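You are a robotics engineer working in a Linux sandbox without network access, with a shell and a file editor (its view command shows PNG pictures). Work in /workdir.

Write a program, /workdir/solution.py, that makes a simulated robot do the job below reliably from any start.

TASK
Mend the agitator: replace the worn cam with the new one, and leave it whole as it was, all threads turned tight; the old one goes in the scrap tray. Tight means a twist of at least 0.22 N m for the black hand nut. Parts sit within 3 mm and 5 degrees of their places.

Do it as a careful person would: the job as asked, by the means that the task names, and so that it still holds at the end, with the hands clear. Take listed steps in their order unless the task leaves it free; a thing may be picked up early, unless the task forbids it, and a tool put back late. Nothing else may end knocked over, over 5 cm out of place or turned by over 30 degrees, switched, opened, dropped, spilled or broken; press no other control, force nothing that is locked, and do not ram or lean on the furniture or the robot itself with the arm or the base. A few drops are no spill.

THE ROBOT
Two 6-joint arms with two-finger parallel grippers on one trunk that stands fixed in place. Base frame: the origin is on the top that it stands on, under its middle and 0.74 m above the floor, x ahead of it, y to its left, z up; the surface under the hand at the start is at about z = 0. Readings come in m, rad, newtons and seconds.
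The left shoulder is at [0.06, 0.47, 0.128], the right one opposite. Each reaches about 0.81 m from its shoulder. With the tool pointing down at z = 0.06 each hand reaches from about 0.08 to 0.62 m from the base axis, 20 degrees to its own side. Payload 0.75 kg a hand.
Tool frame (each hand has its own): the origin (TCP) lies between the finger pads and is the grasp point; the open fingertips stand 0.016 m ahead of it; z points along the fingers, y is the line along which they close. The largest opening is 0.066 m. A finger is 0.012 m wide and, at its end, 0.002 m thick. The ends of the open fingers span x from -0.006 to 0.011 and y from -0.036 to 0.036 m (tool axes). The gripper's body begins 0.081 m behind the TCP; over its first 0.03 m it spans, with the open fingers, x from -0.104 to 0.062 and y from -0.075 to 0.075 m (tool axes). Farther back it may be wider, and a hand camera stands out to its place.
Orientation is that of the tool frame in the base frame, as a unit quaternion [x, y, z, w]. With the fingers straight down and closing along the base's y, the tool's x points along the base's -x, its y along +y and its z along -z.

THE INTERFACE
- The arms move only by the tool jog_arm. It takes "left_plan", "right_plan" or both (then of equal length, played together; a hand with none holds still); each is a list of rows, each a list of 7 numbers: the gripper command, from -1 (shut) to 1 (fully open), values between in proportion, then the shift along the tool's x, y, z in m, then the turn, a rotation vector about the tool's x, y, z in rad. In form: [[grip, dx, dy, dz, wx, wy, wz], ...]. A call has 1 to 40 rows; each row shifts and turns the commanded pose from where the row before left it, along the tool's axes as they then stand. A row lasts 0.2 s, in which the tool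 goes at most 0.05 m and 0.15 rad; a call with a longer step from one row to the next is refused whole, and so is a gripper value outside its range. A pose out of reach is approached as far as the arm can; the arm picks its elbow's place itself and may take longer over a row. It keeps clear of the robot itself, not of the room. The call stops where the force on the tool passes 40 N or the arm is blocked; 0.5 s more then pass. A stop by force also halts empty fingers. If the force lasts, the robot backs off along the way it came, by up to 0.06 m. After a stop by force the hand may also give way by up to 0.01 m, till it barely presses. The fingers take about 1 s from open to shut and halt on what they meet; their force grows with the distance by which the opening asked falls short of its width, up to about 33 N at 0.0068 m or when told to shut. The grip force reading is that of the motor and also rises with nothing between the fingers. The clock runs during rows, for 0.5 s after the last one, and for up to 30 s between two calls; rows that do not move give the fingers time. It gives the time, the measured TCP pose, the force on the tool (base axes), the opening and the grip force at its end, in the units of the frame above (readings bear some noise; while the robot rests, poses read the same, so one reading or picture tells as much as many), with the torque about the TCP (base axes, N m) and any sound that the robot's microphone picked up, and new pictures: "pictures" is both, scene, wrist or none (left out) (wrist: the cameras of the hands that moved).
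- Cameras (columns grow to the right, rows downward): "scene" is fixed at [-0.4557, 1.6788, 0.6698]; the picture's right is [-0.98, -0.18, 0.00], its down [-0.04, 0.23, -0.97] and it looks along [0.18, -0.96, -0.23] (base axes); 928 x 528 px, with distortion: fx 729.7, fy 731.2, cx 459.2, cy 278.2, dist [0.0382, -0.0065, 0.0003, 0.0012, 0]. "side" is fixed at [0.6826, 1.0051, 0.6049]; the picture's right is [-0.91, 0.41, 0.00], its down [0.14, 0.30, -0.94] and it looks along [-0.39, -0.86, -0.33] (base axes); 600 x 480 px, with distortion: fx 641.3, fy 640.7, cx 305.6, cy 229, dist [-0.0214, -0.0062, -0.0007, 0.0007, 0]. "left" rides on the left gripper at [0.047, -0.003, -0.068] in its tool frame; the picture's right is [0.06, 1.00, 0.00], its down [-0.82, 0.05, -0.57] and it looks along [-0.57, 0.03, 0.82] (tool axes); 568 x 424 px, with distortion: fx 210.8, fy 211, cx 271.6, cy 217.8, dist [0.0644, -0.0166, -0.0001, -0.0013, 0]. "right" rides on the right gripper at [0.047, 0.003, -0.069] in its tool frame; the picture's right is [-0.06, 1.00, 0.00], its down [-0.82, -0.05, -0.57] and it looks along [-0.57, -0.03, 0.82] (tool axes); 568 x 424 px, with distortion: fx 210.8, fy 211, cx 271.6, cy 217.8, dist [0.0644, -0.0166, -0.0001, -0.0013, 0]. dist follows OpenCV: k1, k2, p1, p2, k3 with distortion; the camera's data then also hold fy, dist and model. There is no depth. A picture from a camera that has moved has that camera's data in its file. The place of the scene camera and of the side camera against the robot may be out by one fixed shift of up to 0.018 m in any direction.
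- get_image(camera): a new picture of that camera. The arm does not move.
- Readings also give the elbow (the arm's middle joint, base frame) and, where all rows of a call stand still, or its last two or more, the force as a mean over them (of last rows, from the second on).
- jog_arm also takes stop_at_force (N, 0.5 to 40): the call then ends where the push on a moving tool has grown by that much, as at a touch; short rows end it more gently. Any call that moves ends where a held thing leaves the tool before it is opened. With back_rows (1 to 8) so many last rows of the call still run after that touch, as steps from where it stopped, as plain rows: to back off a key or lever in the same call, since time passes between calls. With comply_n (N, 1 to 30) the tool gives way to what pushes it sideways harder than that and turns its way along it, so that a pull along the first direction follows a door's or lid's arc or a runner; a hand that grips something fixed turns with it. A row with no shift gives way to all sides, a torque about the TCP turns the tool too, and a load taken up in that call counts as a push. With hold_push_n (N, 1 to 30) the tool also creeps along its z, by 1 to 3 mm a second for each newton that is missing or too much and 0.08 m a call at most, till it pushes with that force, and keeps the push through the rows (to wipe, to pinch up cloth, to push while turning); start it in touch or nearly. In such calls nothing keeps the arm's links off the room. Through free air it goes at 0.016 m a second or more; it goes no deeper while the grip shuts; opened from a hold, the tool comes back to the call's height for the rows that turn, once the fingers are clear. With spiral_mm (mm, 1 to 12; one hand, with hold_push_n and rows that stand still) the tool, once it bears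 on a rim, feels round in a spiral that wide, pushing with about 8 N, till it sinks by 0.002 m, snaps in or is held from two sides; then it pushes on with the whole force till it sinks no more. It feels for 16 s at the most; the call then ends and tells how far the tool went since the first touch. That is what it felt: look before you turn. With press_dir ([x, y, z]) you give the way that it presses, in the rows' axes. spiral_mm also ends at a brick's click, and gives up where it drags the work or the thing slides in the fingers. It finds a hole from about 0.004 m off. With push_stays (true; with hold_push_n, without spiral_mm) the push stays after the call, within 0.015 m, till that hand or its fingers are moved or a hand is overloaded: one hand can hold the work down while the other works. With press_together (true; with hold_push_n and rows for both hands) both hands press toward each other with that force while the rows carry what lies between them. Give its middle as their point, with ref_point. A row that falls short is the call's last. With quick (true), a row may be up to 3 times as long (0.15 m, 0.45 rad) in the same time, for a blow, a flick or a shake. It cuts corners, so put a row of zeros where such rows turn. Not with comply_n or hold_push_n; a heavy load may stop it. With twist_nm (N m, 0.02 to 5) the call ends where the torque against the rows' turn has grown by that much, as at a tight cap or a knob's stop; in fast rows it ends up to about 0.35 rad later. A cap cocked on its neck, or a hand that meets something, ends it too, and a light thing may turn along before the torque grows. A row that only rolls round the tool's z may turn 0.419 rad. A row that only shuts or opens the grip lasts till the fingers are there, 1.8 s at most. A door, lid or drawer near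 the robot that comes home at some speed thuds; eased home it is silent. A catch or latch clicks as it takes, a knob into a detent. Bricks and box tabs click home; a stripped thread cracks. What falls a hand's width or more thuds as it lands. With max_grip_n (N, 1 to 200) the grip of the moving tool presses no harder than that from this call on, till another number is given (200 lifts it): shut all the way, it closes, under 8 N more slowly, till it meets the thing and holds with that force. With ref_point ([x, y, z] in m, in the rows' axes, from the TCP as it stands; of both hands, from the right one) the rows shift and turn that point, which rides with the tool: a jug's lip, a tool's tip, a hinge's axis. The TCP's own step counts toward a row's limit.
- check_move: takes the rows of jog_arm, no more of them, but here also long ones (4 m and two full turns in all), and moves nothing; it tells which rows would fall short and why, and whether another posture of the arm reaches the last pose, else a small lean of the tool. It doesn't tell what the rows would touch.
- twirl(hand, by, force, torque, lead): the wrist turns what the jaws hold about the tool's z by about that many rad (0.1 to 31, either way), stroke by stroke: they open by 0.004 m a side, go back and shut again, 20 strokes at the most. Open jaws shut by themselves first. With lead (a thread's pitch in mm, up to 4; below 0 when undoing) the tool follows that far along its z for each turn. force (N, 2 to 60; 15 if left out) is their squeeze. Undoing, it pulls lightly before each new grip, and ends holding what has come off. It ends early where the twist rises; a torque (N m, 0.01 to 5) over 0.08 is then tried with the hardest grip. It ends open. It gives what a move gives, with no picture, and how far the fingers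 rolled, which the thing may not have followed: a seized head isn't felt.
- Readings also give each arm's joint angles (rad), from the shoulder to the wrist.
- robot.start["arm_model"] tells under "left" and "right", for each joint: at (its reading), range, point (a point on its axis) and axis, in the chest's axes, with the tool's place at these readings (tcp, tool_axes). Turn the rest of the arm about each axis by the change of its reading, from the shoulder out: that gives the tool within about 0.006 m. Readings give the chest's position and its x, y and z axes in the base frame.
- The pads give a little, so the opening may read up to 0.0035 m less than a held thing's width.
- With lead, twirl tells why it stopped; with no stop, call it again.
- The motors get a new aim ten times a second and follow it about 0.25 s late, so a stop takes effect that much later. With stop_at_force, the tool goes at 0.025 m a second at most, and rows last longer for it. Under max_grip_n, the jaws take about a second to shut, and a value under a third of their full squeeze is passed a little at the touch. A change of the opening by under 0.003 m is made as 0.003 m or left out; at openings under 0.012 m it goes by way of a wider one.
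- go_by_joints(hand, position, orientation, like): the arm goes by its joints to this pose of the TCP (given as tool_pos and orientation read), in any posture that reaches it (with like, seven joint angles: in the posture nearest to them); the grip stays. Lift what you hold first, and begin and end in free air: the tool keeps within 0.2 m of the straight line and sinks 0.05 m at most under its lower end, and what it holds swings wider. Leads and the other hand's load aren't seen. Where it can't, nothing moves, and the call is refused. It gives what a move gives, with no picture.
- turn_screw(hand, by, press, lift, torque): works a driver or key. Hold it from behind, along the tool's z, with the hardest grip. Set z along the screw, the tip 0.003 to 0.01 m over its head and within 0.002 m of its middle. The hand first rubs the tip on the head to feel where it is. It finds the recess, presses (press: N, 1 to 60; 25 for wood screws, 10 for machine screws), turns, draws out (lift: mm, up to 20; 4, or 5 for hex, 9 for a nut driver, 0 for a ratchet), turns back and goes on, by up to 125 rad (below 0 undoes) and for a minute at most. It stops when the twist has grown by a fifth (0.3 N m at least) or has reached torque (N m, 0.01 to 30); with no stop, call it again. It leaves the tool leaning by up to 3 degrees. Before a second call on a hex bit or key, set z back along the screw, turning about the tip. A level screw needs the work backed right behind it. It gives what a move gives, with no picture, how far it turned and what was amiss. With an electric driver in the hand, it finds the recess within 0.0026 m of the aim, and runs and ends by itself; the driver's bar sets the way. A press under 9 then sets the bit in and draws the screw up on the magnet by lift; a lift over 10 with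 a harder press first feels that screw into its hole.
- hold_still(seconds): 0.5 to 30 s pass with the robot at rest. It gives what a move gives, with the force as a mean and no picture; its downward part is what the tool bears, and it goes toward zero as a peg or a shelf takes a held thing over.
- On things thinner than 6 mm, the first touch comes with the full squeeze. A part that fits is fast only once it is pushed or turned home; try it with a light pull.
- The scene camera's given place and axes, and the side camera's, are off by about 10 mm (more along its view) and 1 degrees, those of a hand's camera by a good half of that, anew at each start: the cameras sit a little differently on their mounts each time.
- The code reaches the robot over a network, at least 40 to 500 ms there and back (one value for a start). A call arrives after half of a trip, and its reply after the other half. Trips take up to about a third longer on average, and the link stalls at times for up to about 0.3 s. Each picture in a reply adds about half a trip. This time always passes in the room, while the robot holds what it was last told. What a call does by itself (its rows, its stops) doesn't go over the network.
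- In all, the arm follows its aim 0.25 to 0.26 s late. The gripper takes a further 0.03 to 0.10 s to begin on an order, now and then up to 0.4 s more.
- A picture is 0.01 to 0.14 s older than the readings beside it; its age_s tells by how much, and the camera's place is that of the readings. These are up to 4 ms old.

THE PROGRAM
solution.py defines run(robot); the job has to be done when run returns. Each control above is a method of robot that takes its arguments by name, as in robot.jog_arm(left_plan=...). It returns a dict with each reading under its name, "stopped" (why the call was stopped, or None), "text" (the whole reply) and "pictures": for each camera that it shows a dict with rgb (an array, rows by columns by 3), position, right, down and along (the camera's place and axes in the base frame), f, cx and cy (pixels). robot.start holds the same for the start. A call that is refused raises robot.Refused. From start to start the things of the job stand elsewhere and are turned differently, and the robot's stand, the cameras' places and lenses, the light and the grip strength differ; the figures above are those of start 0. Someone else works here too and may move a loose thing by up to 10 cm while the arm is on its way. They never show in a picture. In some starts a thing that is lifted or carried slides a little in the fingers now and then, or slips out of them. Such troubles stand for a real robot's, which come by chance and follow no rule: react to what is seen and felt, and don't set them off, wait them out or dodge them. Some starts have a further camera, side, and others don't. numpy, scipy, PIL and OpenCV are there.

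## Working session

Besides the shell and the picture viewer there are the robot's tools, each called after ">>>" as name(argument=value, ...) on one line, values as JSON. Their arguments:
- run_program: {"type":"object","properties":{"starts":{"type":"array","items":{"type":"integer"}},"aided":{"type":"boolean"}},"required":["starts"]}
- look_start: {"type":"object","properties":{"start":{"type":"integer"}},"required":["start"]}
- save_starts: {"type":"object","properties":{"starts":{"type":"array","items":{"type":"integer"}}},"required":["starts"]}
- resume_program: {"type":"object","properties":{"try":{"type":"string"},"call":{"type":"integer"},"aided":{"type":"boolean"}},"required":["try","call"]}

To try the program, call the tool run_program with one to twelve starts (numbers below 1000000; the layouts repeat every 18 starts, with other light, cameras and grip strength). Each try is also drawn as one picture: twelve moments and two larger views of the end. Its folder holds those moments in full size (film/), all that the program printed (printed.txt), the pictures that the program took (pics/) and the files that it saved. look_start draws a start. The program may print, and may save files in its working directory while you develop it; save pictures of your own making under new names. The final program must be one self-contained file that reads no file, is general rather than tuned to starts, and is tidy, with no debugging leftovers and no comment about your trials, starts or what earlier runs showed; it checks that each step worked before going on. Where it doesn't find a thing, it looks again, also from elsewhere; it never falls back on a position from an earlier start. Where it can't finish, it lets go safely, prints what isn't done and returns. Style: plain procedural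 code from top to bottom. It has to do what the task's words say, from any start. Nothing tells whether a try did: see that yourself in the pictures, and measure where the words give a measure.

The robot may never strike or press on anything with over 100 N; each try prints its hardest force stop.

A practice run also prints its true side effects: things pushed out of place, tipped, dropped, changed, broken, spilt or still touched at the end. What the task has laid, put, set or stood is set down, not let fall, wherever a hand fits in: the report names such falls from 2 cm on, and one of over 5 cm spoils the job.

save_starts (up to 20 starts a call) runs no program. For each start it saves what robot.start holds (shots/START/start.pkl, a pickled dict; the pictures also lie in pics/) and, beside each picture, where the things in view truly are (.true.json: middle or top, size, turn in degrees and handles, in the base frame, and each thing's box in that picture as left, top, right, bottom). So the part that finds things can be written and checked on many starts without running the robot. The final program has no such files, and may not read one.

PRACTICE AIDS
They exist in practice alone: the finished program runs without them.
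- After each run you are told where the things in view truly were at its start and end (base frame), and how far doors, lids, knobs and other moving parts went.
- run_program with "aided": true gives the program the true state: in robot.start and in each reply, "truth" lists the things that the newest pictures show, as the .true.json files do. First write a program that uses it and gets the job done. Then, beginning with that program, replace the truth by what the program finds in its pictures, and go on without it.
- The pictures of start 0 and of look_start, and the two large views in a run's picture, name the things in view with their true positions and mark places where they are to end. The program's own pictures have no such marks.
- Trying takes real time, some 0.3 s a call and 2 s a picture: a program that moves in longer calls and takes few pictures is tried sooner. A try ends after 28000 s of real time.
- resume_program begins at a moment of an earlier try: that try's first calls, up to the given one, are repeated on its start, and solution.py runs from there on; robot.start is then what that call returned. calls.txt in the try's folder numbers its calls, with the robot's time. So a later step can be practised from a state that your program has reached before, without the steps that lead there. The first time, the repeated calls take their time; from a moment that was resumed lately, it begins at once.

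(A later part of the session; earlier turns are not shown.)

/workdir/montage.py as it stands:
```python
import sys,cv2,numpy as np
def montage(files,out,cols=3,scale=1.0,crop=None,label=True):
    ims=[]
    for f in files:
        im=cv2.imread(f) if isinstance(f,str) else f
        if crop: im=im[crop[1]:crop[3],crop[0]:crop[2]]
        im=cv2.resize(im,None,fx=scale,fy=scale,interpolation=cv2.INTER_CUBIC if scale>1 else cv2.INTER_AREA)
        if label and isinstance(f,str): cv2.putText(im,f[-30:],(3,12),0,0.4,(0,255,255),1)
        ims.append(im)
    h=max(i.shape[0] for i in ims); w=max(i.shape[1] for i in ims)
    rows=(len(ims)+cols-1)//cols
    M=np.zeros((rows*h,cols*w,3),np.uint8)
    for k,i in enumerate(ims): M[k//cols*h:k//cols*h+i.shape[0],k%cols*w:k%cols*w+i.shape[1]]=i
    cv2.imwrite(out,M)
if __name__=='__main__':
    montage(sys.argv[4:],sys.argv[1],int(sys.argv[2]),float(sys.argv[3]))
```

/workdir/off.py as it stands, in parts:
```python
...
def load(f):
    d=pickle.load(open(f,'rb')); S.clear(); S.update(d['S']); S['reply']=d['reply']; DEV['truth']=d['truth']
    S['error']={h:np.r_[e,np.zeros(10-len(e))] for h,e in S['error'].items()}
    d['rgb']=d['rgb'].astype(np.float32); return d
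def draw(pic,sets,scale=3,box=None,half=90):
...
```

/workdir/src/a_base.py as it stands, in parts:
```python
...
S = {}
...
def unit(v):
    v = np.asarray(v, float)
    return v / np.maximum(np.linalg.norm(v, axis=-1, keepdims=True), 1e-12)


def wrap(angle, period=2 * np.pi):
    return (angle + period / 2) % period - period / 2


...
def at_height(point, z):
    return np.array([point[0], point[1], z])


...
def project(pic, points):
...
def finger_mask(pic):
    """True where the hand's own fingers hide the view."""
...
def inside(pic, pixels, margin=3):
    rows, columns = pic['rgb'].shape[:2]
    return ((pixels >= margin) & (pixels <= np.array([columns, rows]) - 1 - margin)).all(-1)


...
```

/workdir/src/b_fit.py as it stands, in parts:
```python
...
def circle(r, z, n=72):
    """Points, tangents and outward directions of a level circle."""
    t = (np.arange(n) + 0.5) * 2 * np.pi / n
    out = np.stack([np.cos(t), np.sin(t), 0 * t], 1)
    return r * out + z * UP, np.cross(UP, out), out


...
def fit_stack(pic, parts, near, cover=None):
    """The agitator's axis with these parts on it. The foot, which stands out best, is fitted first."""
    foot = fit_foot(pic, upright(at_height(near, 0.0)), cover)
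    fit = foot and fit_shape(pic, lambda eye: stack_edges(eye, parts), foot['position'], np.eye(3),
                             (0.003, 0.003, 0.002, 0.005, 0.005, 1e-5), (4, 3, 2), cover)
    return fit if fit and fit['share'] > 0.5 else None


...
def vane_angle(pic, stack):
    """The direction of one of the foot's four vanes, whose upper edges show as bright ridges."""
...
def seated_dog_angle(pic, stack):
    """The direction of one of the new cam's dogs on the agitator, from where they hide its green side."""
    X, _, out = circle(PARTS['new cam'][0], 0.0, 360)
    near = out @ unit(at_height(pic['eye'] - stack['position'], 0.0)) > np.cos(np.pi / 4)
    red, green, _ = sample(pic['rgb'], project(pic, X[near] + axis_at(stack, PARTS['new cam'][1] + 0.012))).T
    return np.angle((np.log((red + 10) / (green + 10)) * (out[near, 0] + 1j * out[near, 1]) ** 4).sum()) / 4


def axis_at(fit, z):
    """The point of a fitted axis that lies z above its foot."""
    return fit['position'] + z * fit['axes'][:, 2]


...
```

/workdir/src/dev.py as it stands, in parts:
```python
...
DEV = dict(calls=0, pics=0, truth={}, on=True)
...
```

```bash
cd /workdir && sed -n 330,600p src/d_hands.py
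```

```text
    if bare[near].sum() > 0.3 * dark[near].sum():
        raise Trouble('the scrap tray is no longer where it was')
    set_down(hand, tray)


def line_up_part(hand):
    """Bring the held part over the stud, upright on the agitator's axis."""
    held, stack = S['held'][hand], S['stack'][hand]
    p, R = pose(hand)
    move(hand, carry_pose(hand, at_height(p, max(0.12, p[2] - 0.025)), yaw_of(R)), carry_pose(hand, before_stack(hand)))
    seen = None
    for tries in range(6):
        pic = photo(hand)
        cover = see_held(hand, pic)
        fit = fit_foot(pic, stack, cover) if held['name'] == 'cap' else fit_stack(pic, S['on'], stack['position'], cover)
        dev_stack(hand, fit)  # dev
        seen = fit or seen
        if tries and not seen:
            raise Trouble('the agitator is no longer where it was')
        stack = S['stack'][hand] = seen or stack
        height, across = along(hand, held['offset'], stack)
        lean = np.linalg.norm(np.cross(pose(hand)[1] @ held['up'], stack['axes'][:, 2]))
        note('line up', height * 1e3, across * 1e3, np.degrees(lean))  # dev
        patience = 1 + 0.4 * max(0, tries - 1)
        if np.linalg.norm(across) < 0.002 * patience and lean < 0.025 * patience and height > STUD_TOP + 0.003:
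            return stack
        hover(hand, held['offset'], axis_at(stack, CLEAR + 0.002),
              carry_axes(hand, bearing(hand, stack['position']), stack['axes'][:, 2]))
    raise Trouble(f"the {held['name']} could not be lined up with the stud")


def put_on(hand, name):
    """Lower the held part onto the agitator, make it fast and check that it sits."""
    stack, seat = line_up_part(hand), PARTS[name][1]
    point = S['held'][hand]['offset']
    mouth = STUD_TOP if name in ('nut', 'cap') else POST_TOP[2]
    entered = THREAD_START + 0.006 if name == 'nut' else seat + 0.005
    for _ in range(2):
        nudge(hand, point, stack, 0.0)
    creep(hand, point, stack, mouth + 0.004)
    height = creep(hand, point, stack, seat - 0.003, step=0.003, steer_above=mouth - 0.002)
    if height > entered:
        press(hand, stack, 10, spiral_mm=4)
        height = along(hand, point, stack)[0]
    note('put on', name, height * 1e3, tr(name, 'base'))  # dev
    if height > entered:
        raise Trouble(f'the {name} did not go onto the agitator')
    if name == 'cap':
        press_home(hand, stack)
    open_from(hand, name)
    S['on'].append(name)
    if name == 'nut':
        screw_on(hand, stack, height)
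    leave_stack(hand, name, stack)


def see_on_stack(hand, name):
    """Look from where the hand is for a part at its place on the agitator."""
    stack = S['stack'][hand]
    return find_part(photo(hand), name, axis_at(stack, PARTS[name][1]), 0.012, stack['axes'], (0.0, 0.008))


def leave_stack(hand, name, stack):
    """Draw the hand off a part and check that it sits in its place."""
    creep(hand, PINCH, through(hand, PINCH, stack), max(CLEAR + 0.013, PARTS[name][2] + 0.017), step=0.012)
    roll(hand, 0.0)
    set_grip(hand, OPENING)
    fit = see_on_stack(hand, name)
    if fit is None:
        raise Trouble(f'the {name} is not seen in its place')
    note('seated', name, (fit['position'] - axis_at(stack, PARTS[name][1])) * 1e3, np.degrees(fit['axes'][:2, 2]), fit['share'], tr(name, 'base'))  # dev
    if (fit['position'] - stack['position']) @ stack['axes'][:, 2] > PARTS[name][1] + 0.002:
        raise Trouble(f'the {name} stands too high')


# ---------------------------------------------------------------- parts that have fallen

def take_fallen(hand, name, fit, tops):
    """Take a part across its width, with the lean that will turn it best; tops are the ways its top may point."""
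    axis, place = fit['axes'][:, 2], middle_of(fit)
    if abs(axis[2]) < 0.95:
        yaws = np.arctan2(axis[1], axis[0]) + np.array([0, np.pi])
    elif name == 'new cam':
        yaws = fit['dogs'] + np.pi / 4 + np.pi / 2 * np.arange(4)
    else:
        yaws = bearing(hand, place) + YAWS

    def result(axes):
        return min((lean_to_leave(top @ axes)[0], tuple(top)) for top in tops)

    raised = max(0.0, 0.018 - place[2]) * UP
    choices = [(result(tool_axes(yaw, lean))[0] + 0.3 * abs(lean), yaw, lean) for yaw in yaws for lean in LEANS]
    axes = choose_axes(hand, name, place + raised, PINCH, choices)
    note('take fallen', np.degrees([wrap(yaw_of(axes) - bearing(hand, place)), np.arctan2(-axes[2, 0], -axes[2, 2])]), result(axes))  # dev
    move(hand, (at_height(place - axes @ PINCH, 0.25), axes))
    hover(hand, PINCH, place + 0.055 * UP, axes)
    closer = see_part(hand, name, at_height(place, 0.0), 0.03, find_fallen)
    if closer and np.linalg.norm(middle_of(closer) - place) < 0.012:
        place = middle_of(closer)
    reach_down(hand, upright(at_height(place, 0.0)), max(place[2], 0.018))
    top = np.array(result(axes)[1])
    shut_on(hand, name, place - fit['solid'][2] / 2 * top, top)
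    p, R = pose(hand)
    move(hand, (at_height(p, 0.1), R), (at_height(p, 0.25), R), view_pose(hand, p, 0.0, 0.25))


def stand_up(hand, name):
    """Find a part that may have fallen, and turn it by quarters till it stands upright with room about it."""
    left_as = np.zeros(3)
    for _ in range(6):
        fit = look_for_part(hand, name, find_fallen)
        top = fit['axes'][:, 2]
        if top[2] > 0.985 and pick_axes(hand, name, fit) is not None:
            return
        if name in ('cap', 'new cam') and abs(top[2]) > 0.7:
            tops = [top]
        elif name in ('cap', 'new cam') and abs(top @ left_as) > 0.5:
            tops = [top * np.sign(top @ left_as)]
        else:
            tops = [top, -top]
        S['spots'] = free_spots(hand)
        take_fallen(hand, name, fit, tops)
        left_as = park(hand)
        shift(hand, 0.1 * UP)
    raise Trouble(f'the {name} could not be stood upright')


# ---------------------------------------------------------------- the nut and the cap

ROLL_END = 2.85
THREAD_START = 0.167
STROKE_RISE = ROLL_END * PITCH / np.pi


def regrip_nut(hand, stack, height, angle):
    """Open, roll the hand back to an angle and take the nut, whose underside is at a height."""
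    open_from(hand, 'nut')
    roll(hand, angle)
    for _ in range(3):
        now, across = along(hand, PINCH, stack)
        rise = height + PINCH_HEIGHT['nut'] - now
        if abs(rise) < 0.0015 and np.linalg.norm(across) < 0.0008:
            break
        nudge(hand, PINCH, stack, np.clip(rise, -0.004, 0.004))
    shut_on(hand, 'nut', axis_at(stack, height), stack['axes'][:, 2])


def twist(hand):
    """The torque with which the hand is screwing in."""
    return -np.array(S['reply'][hand + '_torque']) @ pose(hand)[1][:, 2]


def unscrew(hand, stack):
    """Undo the nut stroke by stroke till it follows a light pull; gives its height then."""
    height = PARTS['nut'][1]
    for stroke in range(16):
        regrip_nut(hand, stack, height, ROLL_END)
        if stroke == 0:
            roll(hand, ROLL_END - 0.8, step=0.2)
        roll(hand, -ROLL_END, STROKE_RISE)
        height = min(height + STROKE_RISE, THREAD_START)
        if height > THREAD_START - 0.0005:
            before = along(hand, PINCH, stack)[0]
            nudge(hand, PINCH, stack, 0.013, False)
            note('pull', (along(hand, PINCH, stack)[0] - before) * 1e3, S['reply'][hand + '_force'], tr('nut'))  # dev
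            if along(hand, PINCH, stack)[0] > before + 0.003:
                return height
            nudge(hand, PINCH, stack, -0.013, False)
    raise Trouble('the nut did not come loose')


def screw_on(hand, stack, height):
    """Run the nut down its thread and turn it tight."""
    for stroke in range(16):
        regrip_nut(hand, stack, height, -ROLL_END)
        if stroke == 0:
            nudge(hand, PINCH, stack, -0.003, False)
        roll(hand, -ROLL_END + 0.2)
        reply = roll(hand, ROLL_END, -STROKE_RISE, step=0.25 if stroke < 5 else 0.08, twist_nm=0.2)
        height = max(height - STROKE_RISE, PARTS['nut'][1])
        note('stroke', stroke, rolled(hand), twist(hand), tr('nut', 'base'))  # dev
        if reply['stopped'] and tighten(hand):
            open_from(hand, 'nut')
            return
    raise Trouble('the nut did not get tight')


def tighten(hand):
    """Turn on in small steps till the twist is well over what is asked."""
    for _ in range(40):
        note('tighten', rolled(hand), twist(hand))  # dev
        if twist(hand) > TIGHT:
            return True
        if rolled(hand) > ROLL_END:
            break
        jog(hand, [[0, 0, 0, 0, 0, 0.03]])
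    return False


def press(hand, stack, force, **options):
    down = -stack['axes'][:, 2] @ pose(hand)[1]
    return jog(hand, [np.zeros(6)] * 8, hold_push_n=force, press_dir=down.tolist(), **options)


def press_home(hand, stack):
    """Press the cap down till it snaps in."""
    for force in (16, 23, 30, 30):
        reply = press(hand, stack, force)
        note('press', force, along(hand, S['held'][hand]['offset'], stack)[0] * 1e3, S['reply'][hand + '_force'], tr('cap', 'base'))  # dev
        if 'snap' in reply['text'] or 'click' in reply['text']:
            return
    raise Trouble('the cap did not snap in')


# ---------------------------------------------------------------- the helping hand

def hold_agitator(hand):
    """Take the auger from the side and press the agitator onto the table."""
    grip = axis_at(look_at_stack(hand), 0.105)
    yaw = bearing(hand, grip)
    axes = tool_axes(yaw, np.radians(85))
    ahead = axes[:, 2]
    S['holding'] = hand
    move(hand, (at_height(grip, 0.25) - 0.13 * ahead, tool_axes(yaw, np.radians(20))))
    swing(hand, grip - 0.11 * ahead + 0.07 * UP, axes)
    move(hand, (grip - 0.07 * ahead + 0.03 * UP, axes))
    settle(hand, grip - 0.05 * ahead + 0.015 * UP, axes)
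    move(hand, (grip - 0.025 * ahead + 0.007 * UP, axes), step=0.01)
    move(hand, (grip, axes), step=0.01)
    width = set_grip(hand, 0.0, 200)
    show(hand, 'hold')  # dev
    if abs(width - 0.049) > 0.005:
        raise Trouble('the fingers did not close on the auger')
    down = -(UP + 0.15 * heading(yaw)) @ pose(hand)[1]
    jog(hand, [np.zeros(6)] * 8, hold_push_n=15, press_dir=unit(down).tolist(), push_stays=True)
    S['pressing'] = True
    show(hand, 'pressed')  # dev


def let_go_of_agitator():
    hand = S['holding']
    if not hand:
        return
    if S['pressing']:
        S['pressing'] = False
        shift(hand, 0.024 * UP + 0.005 * pose(hand)[1][:, 2], step=0.008)
    show(hand, 'eased')  # dev
    set_grip(hand, OPENING)
    show(hand, 'opened', 'base', 'scrap')  # dev
    p, R = pose(hand)
    move(hand, (p - 0.03 * R[:, 2] + 0.025 * UP, R), (p - 0.1 * R[:, 2] + 0.07 * UP, R), step=0.02)
    S['holding'] = None
    go_to_rest(hand)
```

```bash
cd /workdir && cat off.py t4.py t20.py t21.py | head -150; for s in 94 95 97; do grep -A14 "===== align" runs/028_start$s/dbg.txt | grep -v -E "creep|settle|head pan" | head -5;  grep -E " align |vane" runs/028_start$s/dbg.txt; done
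```

```text
import glob,sys,os
src=''.join(open(f).read() for f in sorted(glob.glob('/workdir/src/[a-y]_*.py')))+open('/workdir/src/dev.py').read()
exec(compile(src,'src','exec'))
DEV['offline']=True
from montage import montage
def load(f):
    d=pickle.load(open(f,'rb')); S.clear(); S.update(d['S']); S['reply']=d['reply']; DEV['truth']=d['truth']
    S['error']={h:np.r_[e,np.zeros(10-len(e))] for h,e in S['error'].items()}
    d['rgb']=d['rgb'].astype(np.float32); return d
def draw(pic,sets,scale=3,box=None,half=90):
    im=cv2.resize(np.clip(pic['rgb'],0,255).astype(np.uint8)[...,::-1],None,fx=scale,fy=scale,interpolation=cv2.INTER_CUBIC).copy()
    cols=[(0,0,255),(0,255,0),(255,255,0),(0,255,255),(255,0,255)]
    for k,px in enumerate(sets):
        for u,v in px: cv2.circle(im,(int((u+.5)*scale*4),int((v+.5)*scale*4)),5,cols[k%5],-1,cv2.LINE_AA,2)
    if box is not None:
        im=cv2.copyMakeBorder(im,*(4*[half*scale]),cv2.BORDER_CONSTANT)
        u,v=(np.clip(box,0,[567,423])*scale).astype(int); im=im[v:v+2*half*scale,u:u+2*half*scale]
    return im
exec(open('off.py').read())
def by_call(run,call):
    for f in sorted(glob.glob(run+'/p*.pkl')):
        if pickle.load(open(f,'rb'))['calls']==call: return f
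def shown(run,call,scale=2,box=None,half=100):
    f=by_call(run,call); pic=load(f); sets=[]
    try:
        with open(f[:-3]+'fit','rb') as g:
            while True: sets.append(pickle.load(g)[0])
    except Exception: pass
    return pic,sets
if __name__=='__main__':
    ims=[]
    for run,call in (('runs/018_start0',437),('runs/018_start0',440),('runs/018_start0',456),('runs/018_start0',467),('runs/018_start0',472),('runs/018_start0',475)):
        pic,sets=shown(run,call)
        ims.append(draw(pic,[],scale=2)[:640,240:860])
    montage(ims,'v/a.png',3,1)
exec(open('t4.py').read().split("if __name__")[0])
note=lambda *a: None
data=[]
for run in sorted(glob.glob('runs/02[356]_start*')):
    for f in sorted(glob.glob(run+'/p*.pkl')):
        d=pickle.load(open(f,'rb'))
        if d['S'].get('on')==['new cam'] and not d['S']['held']:
            pic=load(f); h=pic['hand']; c=axis_at(S['stack'][h],.09)
            if inside(pic,project(pic,c),40) and np.linalg.norm((pic['eye']-c)[:2])<.14:
                fit=fit_stack(pic,['new cam'],S['stack'][h]['position'])
                if fit:
                    finger_mask(pic)
                    t=d['truth']; data.append((f,{k:pic[k] for k in ('rgb','eye','axes','f','fy','cx','cy','dist','fingers','hand')},{k:fit[k] for k in ('position','axes')},t['agitator base']['yaw'],t['new cam']['yaw'],S['worker']))
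pickle.dump(data,open('yaws.pkl','wb')); print(len(data))
exec(open('off.py').read())
note=lambda *a: None
data=pickle.load(open('yaws.pkl','rb'))
e=np.array([(np.degrees(wrap(vane_angle(pic,fit)-np.radians(by+45),np.pi/2)),np.degrees(wrap(seated_dog_angle(pic,fit)-np.radians(cy),np.pi/2)),pic['hand']=='left',np.degrees(wrap(np.radians(cy)-np.arctan2(*(pic['eye']-fit['position'])[1::-1]),np.pi/2))) for f,pic,fit,by,cy,w in data])
print(e[:,:2].mean(0),e[:,:2].std(0),np.abs(e[:,:2]).max(0)); r=e[:,1]-e[:,0]; print(r.mean(),r.std(),np.abs(r).max())
o=np.argsort(e[:,3]); print(' '.join('%d:%.1f'%(a,b) for a,b in zip(e[o,3],r[o])))
[298 494s] ===== align right new cam
[305 506s] stack right (array([190.32, -98.09,   0.41]), array([-0.05, -0.08]), np.float64(0.68), 212) base:[186, -95, 96] y-90 t0
[310 515s] stack right (array([190.31, -98.21,  -0.05]), array([-0.04, -0.08]), np.float64(0.67), 215) base:[186, -95, 96] y-90 t0
[311 515s]    vane 10.283
[311 515s] align 37.712 new cam:[186, -95, 136] y-129 t0 | base:[186, -95, 96] y-90 t0 | auger:[186, -95, 90] y-90 t0
[298 494s] ===== align right new cam
[311 515s]    vane 10.283
[311 515s] align 37.712 new cam:[186, -95, 136] y-129 t0 | base:[186, -95, 96] y-90 t0 | auger:[186, -95, 90] y-90 t0
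[351 568s]    vane 10.361
[351 568s] align 3.651 new cam:[186, -94, 136] y-94 t0 | base:[186, -95, 96] y-90 t0 | auger:[186, -95, 90] y-90 t0
[388 616s]    vane 9.708
[388 616s] align 4.321 new cam:[186, -94, 136] y-91 t0 | base:[186, -95, 96] y-90 t0 | auger:[186, -95, 90] y-90 t0
[424 663s]    vane 10.013
[424 663s] align 5.402 new cam:[186, -94, 136] y-91 t0 | base:[186, -95, 96] y-90 t0 | auger:[186, -94, 90] y-90 t0
[384 592s] ===== align right new cam
[391 603s] stack right (array([176.1 , -99.52,   0.7 ]), array([ 0.01, -0.11]), np.float64(0.68), 212) base:[178, -101, 96] y-80 t0
[392 603s]    vane 10.023
[392 603s] align -43.303 new cam:[179, -102, 136] y-39 t0 | base:[178, -101, 96] y-80 t0 | auger:[179, -101, 90] y-80 t0
[384 592s] ===== align right new cam
[392 603s]    vane 10.023
[392 603s] align -43.303 new cam:[179, -102, 136] y-39 t0 | base:[178, -101, 96] y-80 t0 | auger:[179, -101, 90] y-80 t0
[434 653s]    vane 10.385
[434 653s] align 3.667 new cam:[179, -102, 136] y-84 t0 | base:[178, -101, 96] y-80 t0 | auger:[179, -101, 90] y-80 t0
[471 693s]    vane 9.048
[471 693s] align 6.788 new cam:[179, -102, 136] y-81 t0 | base:[178, -102, 96] y-80 t0 | auger:[179, -101, 90] y-80 t0
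[507 733s]    vane 6.060
[507 733s] align 7.343 new cam:[179, -100, 136] y-87 t0 | base:[179, -101, 96] y-80 t0 | auger:[179, -101, 90] y-81 t0
[291 423s] ===== align left new cam
[297 432s] stack left (array([175.25,  12.16,   0.44]), array([ 0.01, -0.03]), np.float64(0.79), 252) base:[174, 13, 96] y-79 t0
[298 432s]    vane 10.356
[298 432s] align -40.615 new cam:[175, 13, 136] y-128 t0 | base:[174, 13, 96] y-79 t0 | auger:[175, 13, 90] y-79 t0
[291 423s] ===== align left new cam
[298 432s]    vane 10.356
[298 432s] align -40.615 new cam:[175, 13, 136] y-128 t0 | base:[174, 13, 96] y-79 t0 | auger:[175, 13, 90] y-79 t0
[333 469s]    vane 10.963
[333 469s] align -7.911 new cam:[174, 14, 136] y-170 t0 | base:[174, 14, 96] y-79 t0 | auger:[174, 14, 90] y-79 t0
[369 508s]    vane 8.854
[369 508s] align 5.430 new cam:[174, 15, 136] y-178 t0 | base:[174, 14, 96] y-79 t0 | auger:[174, 14, 90] y-79 t0
[404 546s]    vane 10.929
[404 546s] align -1.200 new cam:[174, 14, 136] y-173 t0 | base:[174, 14, 96] y-79 t0 | auger:[174, 14, 90] y-79 t0
```

```bash
cd /workdir && grep -H -E "\] align " runs/028_start*/dbg.txt | cut -c1-220; df -h /workdir | tail -1
```

```text
runs/028_start100/dbg.txt:[301 436s] align 10.418 new cam:[186, -45, 136] y-127 t0 | base:[186, -45, 96] y-118 t0 | auger:[186, -45, 90] y-119 t0
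runs/028_start100/dbg.txt:[338 477s] align 3.437 new cam:[187, -45, 136] y-120 t0 | base:[187, -45, 96] y-118 t0 | auger:[187, -45, 90] y-119 t0
runs/028_start100/dbg.txt:[374 516s] align 2.863 new cam:[187, -45, 136] y-120 t0 | base:[187, -45, 96] y-118 t0 | auger:[187, -45, 90] y-119 t0
runs/028_start101/dbg.txt:[313 370s] align 44.067 new cam:[204, -55, 136] y-127 t0 | base:[204, -55, 96] y-84 t0 | auger:[203, -55, 90] y-84 t0
runs/028_start101/dbg.txt:[351 402s] align -1.418 new cam:[204, -55, 136] y-83 t0 | base:[204, -55, 96] y-84 t0 | auger:[203, -55, 90] y-84 t0
runs/028_start104/dbg.txt:[298 378s] align 0.272 new cam:[202, -17, 136] y-123 t0 | base:[202, -17, 96] y-122 t0 | auger:[202, -16, 90] y-122 t0
runs/028_start85/dbg.txt:[294 368s] align 27.943 new cam:[262, 29, 136] y-111 t0 | base:[262, 29, 96] y-87 t0 | auger:[262, 29, 90] y-87 t0
runs/028_start85/dbg.txt:[327 398s] align -1.379 new cam:[262, 29, 136] y-88 t0 | base:[262, 29, 96] y-88 t0 | auger:[262, 30, 90] y-88 t0
runs/028_start88/dbg.txt:[290 392s] align 16.391 new cam:[208, 7, 136] y-123 t0 | base:[208, 7, 96] y-108 t0 | auger:[208, 6, 90] y-108 t0
runs/028_start88/dbg.txt:[324 425s] align 5.558 new cam:[208, 8, 136] y-111 t0 | base:[208, 7, 96] y-108 t0 | auger:[208, 7, 90] y-108 t0
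runs/028_start88/dbg.txt:[358 457s] align 1.147 new cam:[208, 6, 136] y-108 t0 | base:[208, 7, 96] y-108 t0 | auger:[208, 7, 90] y-108 t0
runs/028_start89/dbg.txt:[297 372s] align 32.061 new cam:[251, 21, 136] y-114 t0 | base:[250, 21, 96] y-82 t0 | auger:[251, 21, 90] y-83 t0
runs/028_start89/dbg.txt:[331 402s] align 0.097 new cam:[250, 21, 136] y-84 t0 | base:[250, 21, 96] y-82 t0 | auger:[251, 21, 90] y-83 t0
runs/028_start90/dbg.txt:[305 382s] align -21.336 new cam:[219, -32, 136] y-120 t0 | base:[219, -32, 96] y-53 t0 | auger:[219, -31, 90] y-53 t0
runs/028_start90/dbg.txt:[341 414s] align -0.838 new cam:[219, -32, 136] y-144 t0 | base:[219, -32, 96] y-53 t0 | auger:[219, -31, 90] y-53 t0
runs/028_start92/dbg.txt:[293 369s] align -5.037 new cam:[230, -22, 136] y-122 t0 | base:[230, -22, 96] y-128 t0 | auger:[230, -22, 90] y-128 t0
runs/028_start92/dbg.txt:[329 401s] align 1.195 new cam:[231, -22, 136] y-128 t0 | base:[231, -22, 96] y-128 t0 | auger:[231, -22, 90] y-128 t0
runs/028_start93/dbg.txt:[350 450s] align 40.539 new cam:[262, -7, 136] y-118 t0 | base:[261, -8, 96] y-76 t0 | auger:[262, -8, 90] y-76 t0
runs/028_start93/dbg.txt:[383 480s] align 3.164 new cam:[262, -8, 136] y-80 t0 | base:[261, -9, 96] y-76 t0 | auger:[262, -9, 90] y-76 t0
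runs/028_start93/dbg.txt:[416 508s] align 1.220 new cam:[262, -9, 136] y-78 t0 | base:[261, -9, 96] y-76 t0 | auger:[262, -9, 90] y-76 t0
runs/028_start94/dbg.txt:[311 515s] align 37.712 new cam:[186, -95, 136] y-129 t0 | base:[186, -95, 96] y-90 t0 | auger:[186, -95, 90] y-90 t0
runs/028_start94/dbg.txt:[351 568s] align 3.651 new cam:[186, -94, 136] y-94 t0 | base:[186, -95, 96] y-90 t0 | auger:[186, -95, 90] y-90 t0
runs/028_start94/dbg.txt:[388 616s] align 4.321 new cam:[186, -94, 136] y-91 t0 | base:[186, -95, 96] y-90 t0 | auger:[186, -95, 90] y-90 t0
runs/028_start94/dbg.txt:[424 663s] align 5.402 new cam:[186, -94, 136] y-91 t0 | base:[186, -95, 96] y-90 t0 | auger:[186, -94, 90] y-90 t0
runs/028_start95/dbg.txt:[392 603s] align -43.303 new cam:[179, -102, 136] y-39 t0 | base:[178, -101, 96] y-80 t0 | auger:[179, -101, 90] y-80 t0
runs/028_start95/dbg.txt:[434 653s] align 3.667 new cam:[179, -102, 136] y-84 t0 | base:[178, -101, 96] y-80 t0 | auger:[179, -101, 90] y-80 t0
runs/028_start95/dbg.txt:[471 693s] align 6.788 new cam:[179, -102, 136] y-81 t0 | base:[178, -102, 96] y-80 t0 | auger:[179, -101, 90] y-80 t0
runs/028_start95/dbg.txt:[507 733s] align 7.343 new cam:[179, -100, 136] y-87 t0 | base:[179, -101, 96] y-80 t0 | auger:[179, -101, 90] y-81 t0
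runs/028_start97/dbg.txt:[298 432s] align -40.615 new cam:[175, 13, 136] y-128 t0 | base:[174, 13, 96] y-79 t0 | auger:[175, 13, 90] y-79 t0
runs/028_start97/dbg.txt:[333 469s] align -7.911 new cam:[174, 14, 136] y-170 t0 | base:[174, 14, 96] y-79 t0 | auger:[174, 14, 90] y-79 t0
runs/028_start97/dbg.txt:[369 508s] align 5.430 new cam:[174, 15, 136] y-178 t0 | base:[174, 14, 96] y-79 t0 | auger:[174, 14, 90] y-79 t0
runs/028_start97/dbg.txt:[404 546s] align -1.200 new cam:[174, 14, 136] y-173 t0 | base:[174, 14, 96] y-79 t0 | auger:[174, 14, 90] y-79 t0
/dev/vda        252G   25G   57G  31% /
```

```bash
cd /workdir && cat > t23.py <<'EOF'
exec(open('t4.py').read().split("if __name__")[0])
import re
note=lambda *a: None
ims=[]
for run in sorted(glob.glob('runs/028_start*')):
    calls=[int(m.group(1)) for m in re.finditer(r'\[(\d+) \d+s\] align ',open(run+'/dbg.txt').read())]
    idx={}
    for f in sorted(glob.glob(run+'/p*.pkl')):
        idx[pickle.load(open(f,'rb'))['calls']]=f
    for c in calls:
        pic=load(idx[c]); h=pic['hand']; st=S['stack'][h]; t=DEV['truth']
        by,cy=t['agitator base']['yaw'],t['new cam']['yaw']
        v=np.degrees(wrap(vane_angle(pic,st)-np.radians(by+45),np.pi/2)); d=np.degrees(wrap(seated_dog_angle(pic,st)-np.radians(cy),np.pi/2))
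        view=np.degrees(wrap(np.radians(cy)-np.arctan2(*(pic['eye']-st['position'])[1::-1]),np.pi/2))
        print(run[9:],c,h,'vane %.1f dog %.1f diff %.1f view %.0f  true %.1f'%(v,d,v-d,view,np.degrees(wrap(np.radians(by-cy),np.pi/2))), 'eye',(pic['eye']-st['position'])*1e3)
        if run[-2:] in('94','95') and c!=calls[0]:
            X,_,out=circle(0.021,0,360); near=out@unit(at_height(pic['eye']-st['position'],0.0))>np.cos(np.pi/4)
            ims.append(draw(pic,[project(pic,X[near][::6]+axis_at(st,.137))],scale=4,box=project(pic,axis_at(st,.137)),half=70))
montage(ims,'v/a.png',3,1)
EOF
python3 t23.py
```

```text
start100 301 right vane 0.5 dog -0.9 diff 1.4 view -15  true 9.0 eye [-20.58 -50.45 294.87]
start100 338 right vane 0.5 dog -0.9 diff 1.4 view -8  true 2.0 eye [-21.15 -52.52 294.68]
start100 374 right vane 0.5 dog -0.4 diff 0.9 view -7  true 2.0 eye [-21.85 -50.74 294.98]
start101 313 right vane 0.5 dog -0.6 diff 1.1 view -14  true 43.0 eye [-19.63 -46.21 295.91]
start101 351 right vane 0.5 dog 0.9 diff -0.4 view 29  true -1.0 eye [-18.93 -46.77 294.52]
start104 298 right vane -1.5 dog -0.8 diff -0.7 view -14  true 1.0 eye [-13.46 -38.79 293.69]
start85 294 left vane -0.5 dog -4.5 diff 4.0 view 40  true 24.0 eye [-19.83  35.93 284.49]
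start85 327 left vane 0.5 dog 1.9 diff -1.4 view -26  true 0.0 eye [-20.13  37.35 284.11]
start88 290 left vane -0.5 dog -1.9 diff 1.4 view 32  true 15.0 eye [-19.08  40.17 286.09]
start88 324 left vane -0.5 dog -3.1 diff 2.6 view 44  true 3.0 eye [-18.77  39.46 286.29]
start88 358 left vane -0.5 dog -1.7 diff 1.2 view -44  true 0.0 eye [-19.1   38.41 286.5 ]
start89 297 left vane -0.5 dog -0.6 diff 0.1 view 41  true 32.0 eye [-21.01  44.7  290.17]
start89 331 left vane -0.5 dog 1.4 diff -1.9 view -19  true 2.0 eye [-20.9   45.32 289.38]
start90 305 right vane 1.5 dog -0.2 diff 1.7 view -5  true -23.0 eye [-17.26 -36.43 282.49]
start90 341 right vane 1.5 dog 3.3 diff -1.8 view -30  true 1.0 eye [-16.97 -37.25 280.68]
start92 293 right vane 2.5 dog 1.5 diff 1.0 view -11  true -6.0 eye [-18.08 -46.04 293.77]
start92 329 right vane 2.5 dog 1.3 diff 1.2 view -18  true 0.0 eye [-17.29 -48.33 293.31]
start93 350 right vane -0.5 dog 1.0 diff -1.5 view 5  true 42.0 eye [-31.83 -48.2  299.96]
start93 383 right vane -0.5 dog 0.3 diff -0.8 view 43  true 4.0 eye [-31.11 -47.62 299.25]
start93 416 right vane -0.5 dog 0.3 diff -0.8 view 45  true 2.0 eye [-31.06 -48.37 300.91]
start94 311 right vane -0.5 dog 0.8 diff -1.3 view -14  true 39.0 eye [-19.38 -41.32 296.03]
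start94 351 right vane -0.5 dog -0.1 diff -0.4 view 22  true 4.0 eye [-18.62 -37.96 289.67]
start94 388 right vane -0.5 dog -3.8 diff 3.3 view 27  true 1.0 eye [-18.49 -34.29 280.83]
start94 424 right vane -0.5 dog -4.9 diff 4.4 view 29  true 1.0 eye [-19.16 -33.56 280.42]
start95 392 right vane 0.5 dog 2.8 diff -2.3 view -21  true -41.0 eye [-14.09 -43.23 290.33]
start95 434 right vane 0.5 dog 0.8 diff -0.3 view 23  true 4.0 eye [-13.67 -43.81 291.52]
start95 471 right vane 0.5 dog -5.3 diff 5.8 view 26  true 1.0 eye [-11.82 -37.65 277.86]
start95 507 right vane 0.5 dog 0.2 diff 0.3 view 22  true 7.0 eye [-12.3  -36.56 278.13]
start97 298 left vane -0.5 dog -0.9 diff 0.4 view 35  true -41.0 eye [-13.93  45.24 288.16]
start97 333 left vane -0.5 dog 8.4 diff -8.9 view -7  true 1.0 eye [-13.94  45.9  287.94]
start97 369 left vane -0.5 dog 3.1 diff -3.6 view -15  true 9.0 eye [-14.44  46.56 288.43]
start97 404 left vane -0.5 dog 4.7 diff -5.2 view -11  true 4.0 eye [-14.69  45.36 287.66]
```

View /workdir/v/a.png

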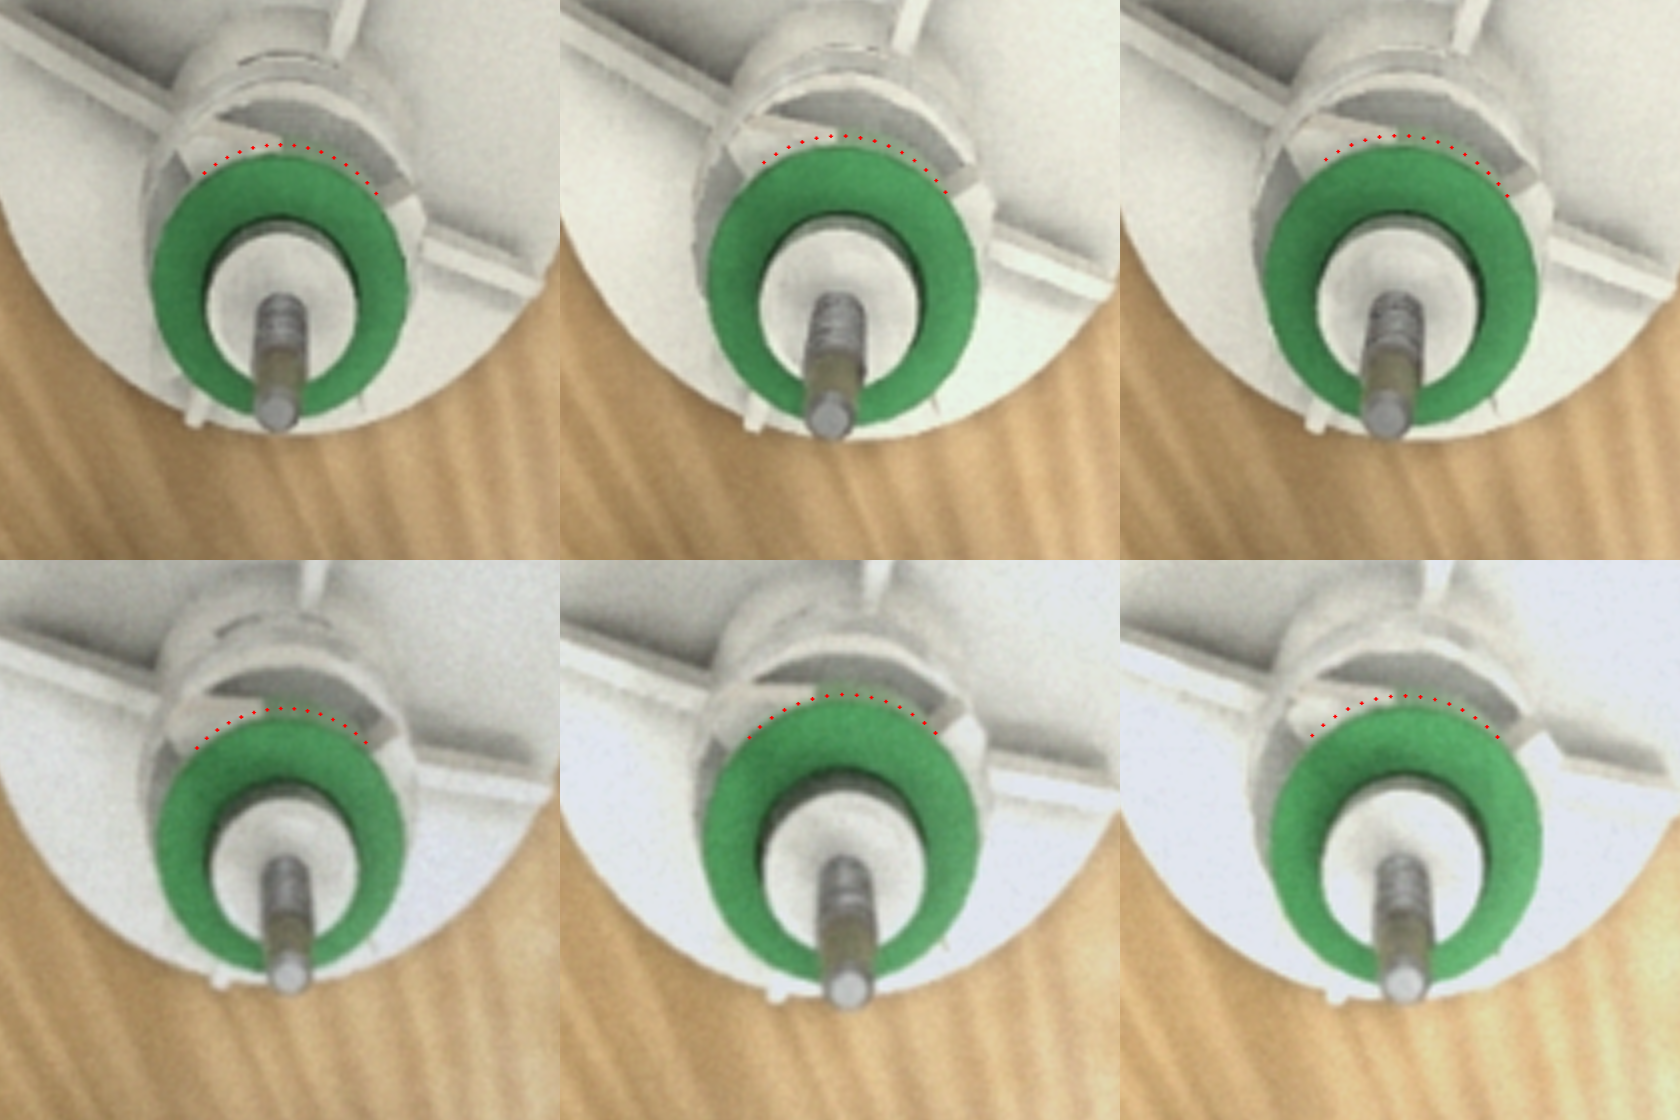

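```bash
cd /workdir && cat > t24.py <<'EOF'
exec(open('t4.py').read().split("if __name__")[0])
note=lambda *a: None
data=[]
for run in sorted(glob.glob('runs/02[3568]_start*')):
    for f in sorted(glob.glob(run+'/p*.pkl')):
        d=pickle.load(open(f,'rb'))
        if d['S'].get('on')==['new cam'] and not d['S']['held']:
            pic=load(f); h=pic['hand']; c=axis_at(S['stack'][h],.09)
            if inside(pic,project(pic,c),40) and np.linalg.norm((pic['eye']-c)[:2])<.25:
                fit=fit_stack(pic,['new cam'],S['stack'][h]['position'])
                if fit:
                    finger_mask(pic)
                    t=d['truth']; data.append((f,{k:pic[k] for k in ('rgb','eye','axes','f','fy','cx','cy','dist','fingers','hand')},{k:fit[k] for k in ('position','axes')},t['agitator base']['yaw'],t['new cam']['yaw'],S['worker']))
pickle.dump(data,open('yaws.pkl','wb')); print(len(data))
EOF
python3 t24.py; cat > t25.py <<'EOF'
exec(open('off.py').read())
note=lambda *a: None
data=pickle.load(open('yaws.pkl','rb'))
e=np.array([(np.degrees(wrap(vane_angle(pic,fit)-np.radians(by+45),np.pi/2)),np.degrees(wrap(seated_dog_angle(pic,fit)-np.radians(cy),np.pi/2)),np.linalg.norm((pic['eye']-fit['position'])[:2])*1e3,pic['eye'][2]*1e3) for f,pic,fit,by,cy,w in data])
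for a,b in ((0,42),(42,50),(50,60),(60,70),(70,80),(80,100),(100,140),(140,250)):
    k=(e[:,2]>=a)&(e[:,2]<b)
    if k.any():
        r=e[k,1]-e[k,0]; print(a,b,k.sum(),'vane',e[k,0].mean().round(1),e[k,0].std().round(1),'dog',e[k,1].mean().round(1),e[k,1].std().round(1),'diff',r.mean().round(1),r.std().round(1),np.abs(r).max().round(1),'z',e[k,3].mean().round())
EOF
python3 t25.py
```

```text
230
0 42 21 vane 0.1 0.9 dog -2.2 2.9 diff -2.3 2.7 8.3 z 283.0
42 50 51 vane -0.2 0.8 dog 0.7 3.1 diff 0.9 3.0 9.0 z 288.0
50 60 51 vane 0.1 1.0 dog -0.4 1.7 diff -0.4 1.5 3.6 z 295.0
60 70 60 vane -0.1 0.9 dog 0.2 2.1 diff 0.3 1.9 8.1 z 309.0
70 80 33 vane 0.0 0.8 dog 0.1 1.6 diff 0.1 1.7 4.2 z 312.0
80 100 13 vane 0.3 0.9 dog 0.7 2.0 diff 0.3 1.8 4.1 z 304.0
100 140 1 vane 0.5 0.0 dog 0.5 0.0 diff 0.0 0.0 0.0 z 299.0
```

```bash
cd /workdir && cat > t24.py <<'EOF'
exec(open('t4.py').read().split("if __name__")[0])
note=lambda *a: None
data=[]
for run in sorted(glob.glob('runs/02[3568]_start*')):
    for f in sorted(glob.glob(run+'/p*.pkl')):
        d=pickle.load(open(f,'rb'))
        if d['S'].get('on')==['new cam'] and d['S']['held']:
            pic=load(f); h=pic['hand']; c=axis_at(S['stack'][h],.09)
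            if inside(pic,project(pic,c),40) and .09<np.linalg.norm((pic['eye']-c)[:2])<.2:
                fit=fit_stack(pic,['new cam'],S['stack'][h]['position'])
                if fit:
                    finger_mask(pic)
                    t=d['truth']; data.append((f,{k:pic[k] for k in ('rgb','eye','axes','f','fy','cx','cy','dist','fingers','hand')},{k:fit[k] for k in ('position','axes')},t['agitator base']['yaw'],t['new cam']['yaw'],S['worker']))
pickle.dump(data,open('yaws2.pkl','wb')); print(len(data))
ims=[]
for f,pic,st,by,cy,w in data[::max(1,len(data)//6)][:6]:
    X,_,out=circle(0.021,0,360); near=out@unit(at_height(pic['eye']-st['position'],0.0))>np.cos(np.pi/4)
    ims.append(draw(pic,[project(pic,X[near][::6]+axis_at(st,.137))],scale=4,box=project(pic,axis_at(st,.137)),half=70))
montage(ims,'v/a.png',3,1)
EOF
python3 t24.py; sed 's/yaws.pkl/yaws2.pkl/' t25.py > t26.py; python3 t26.py
```

```text
1
100 140 1 vane -0.5 0.0 dog -41.3 0.0 diff -40.8 0.0 40.8 z 301.0
```

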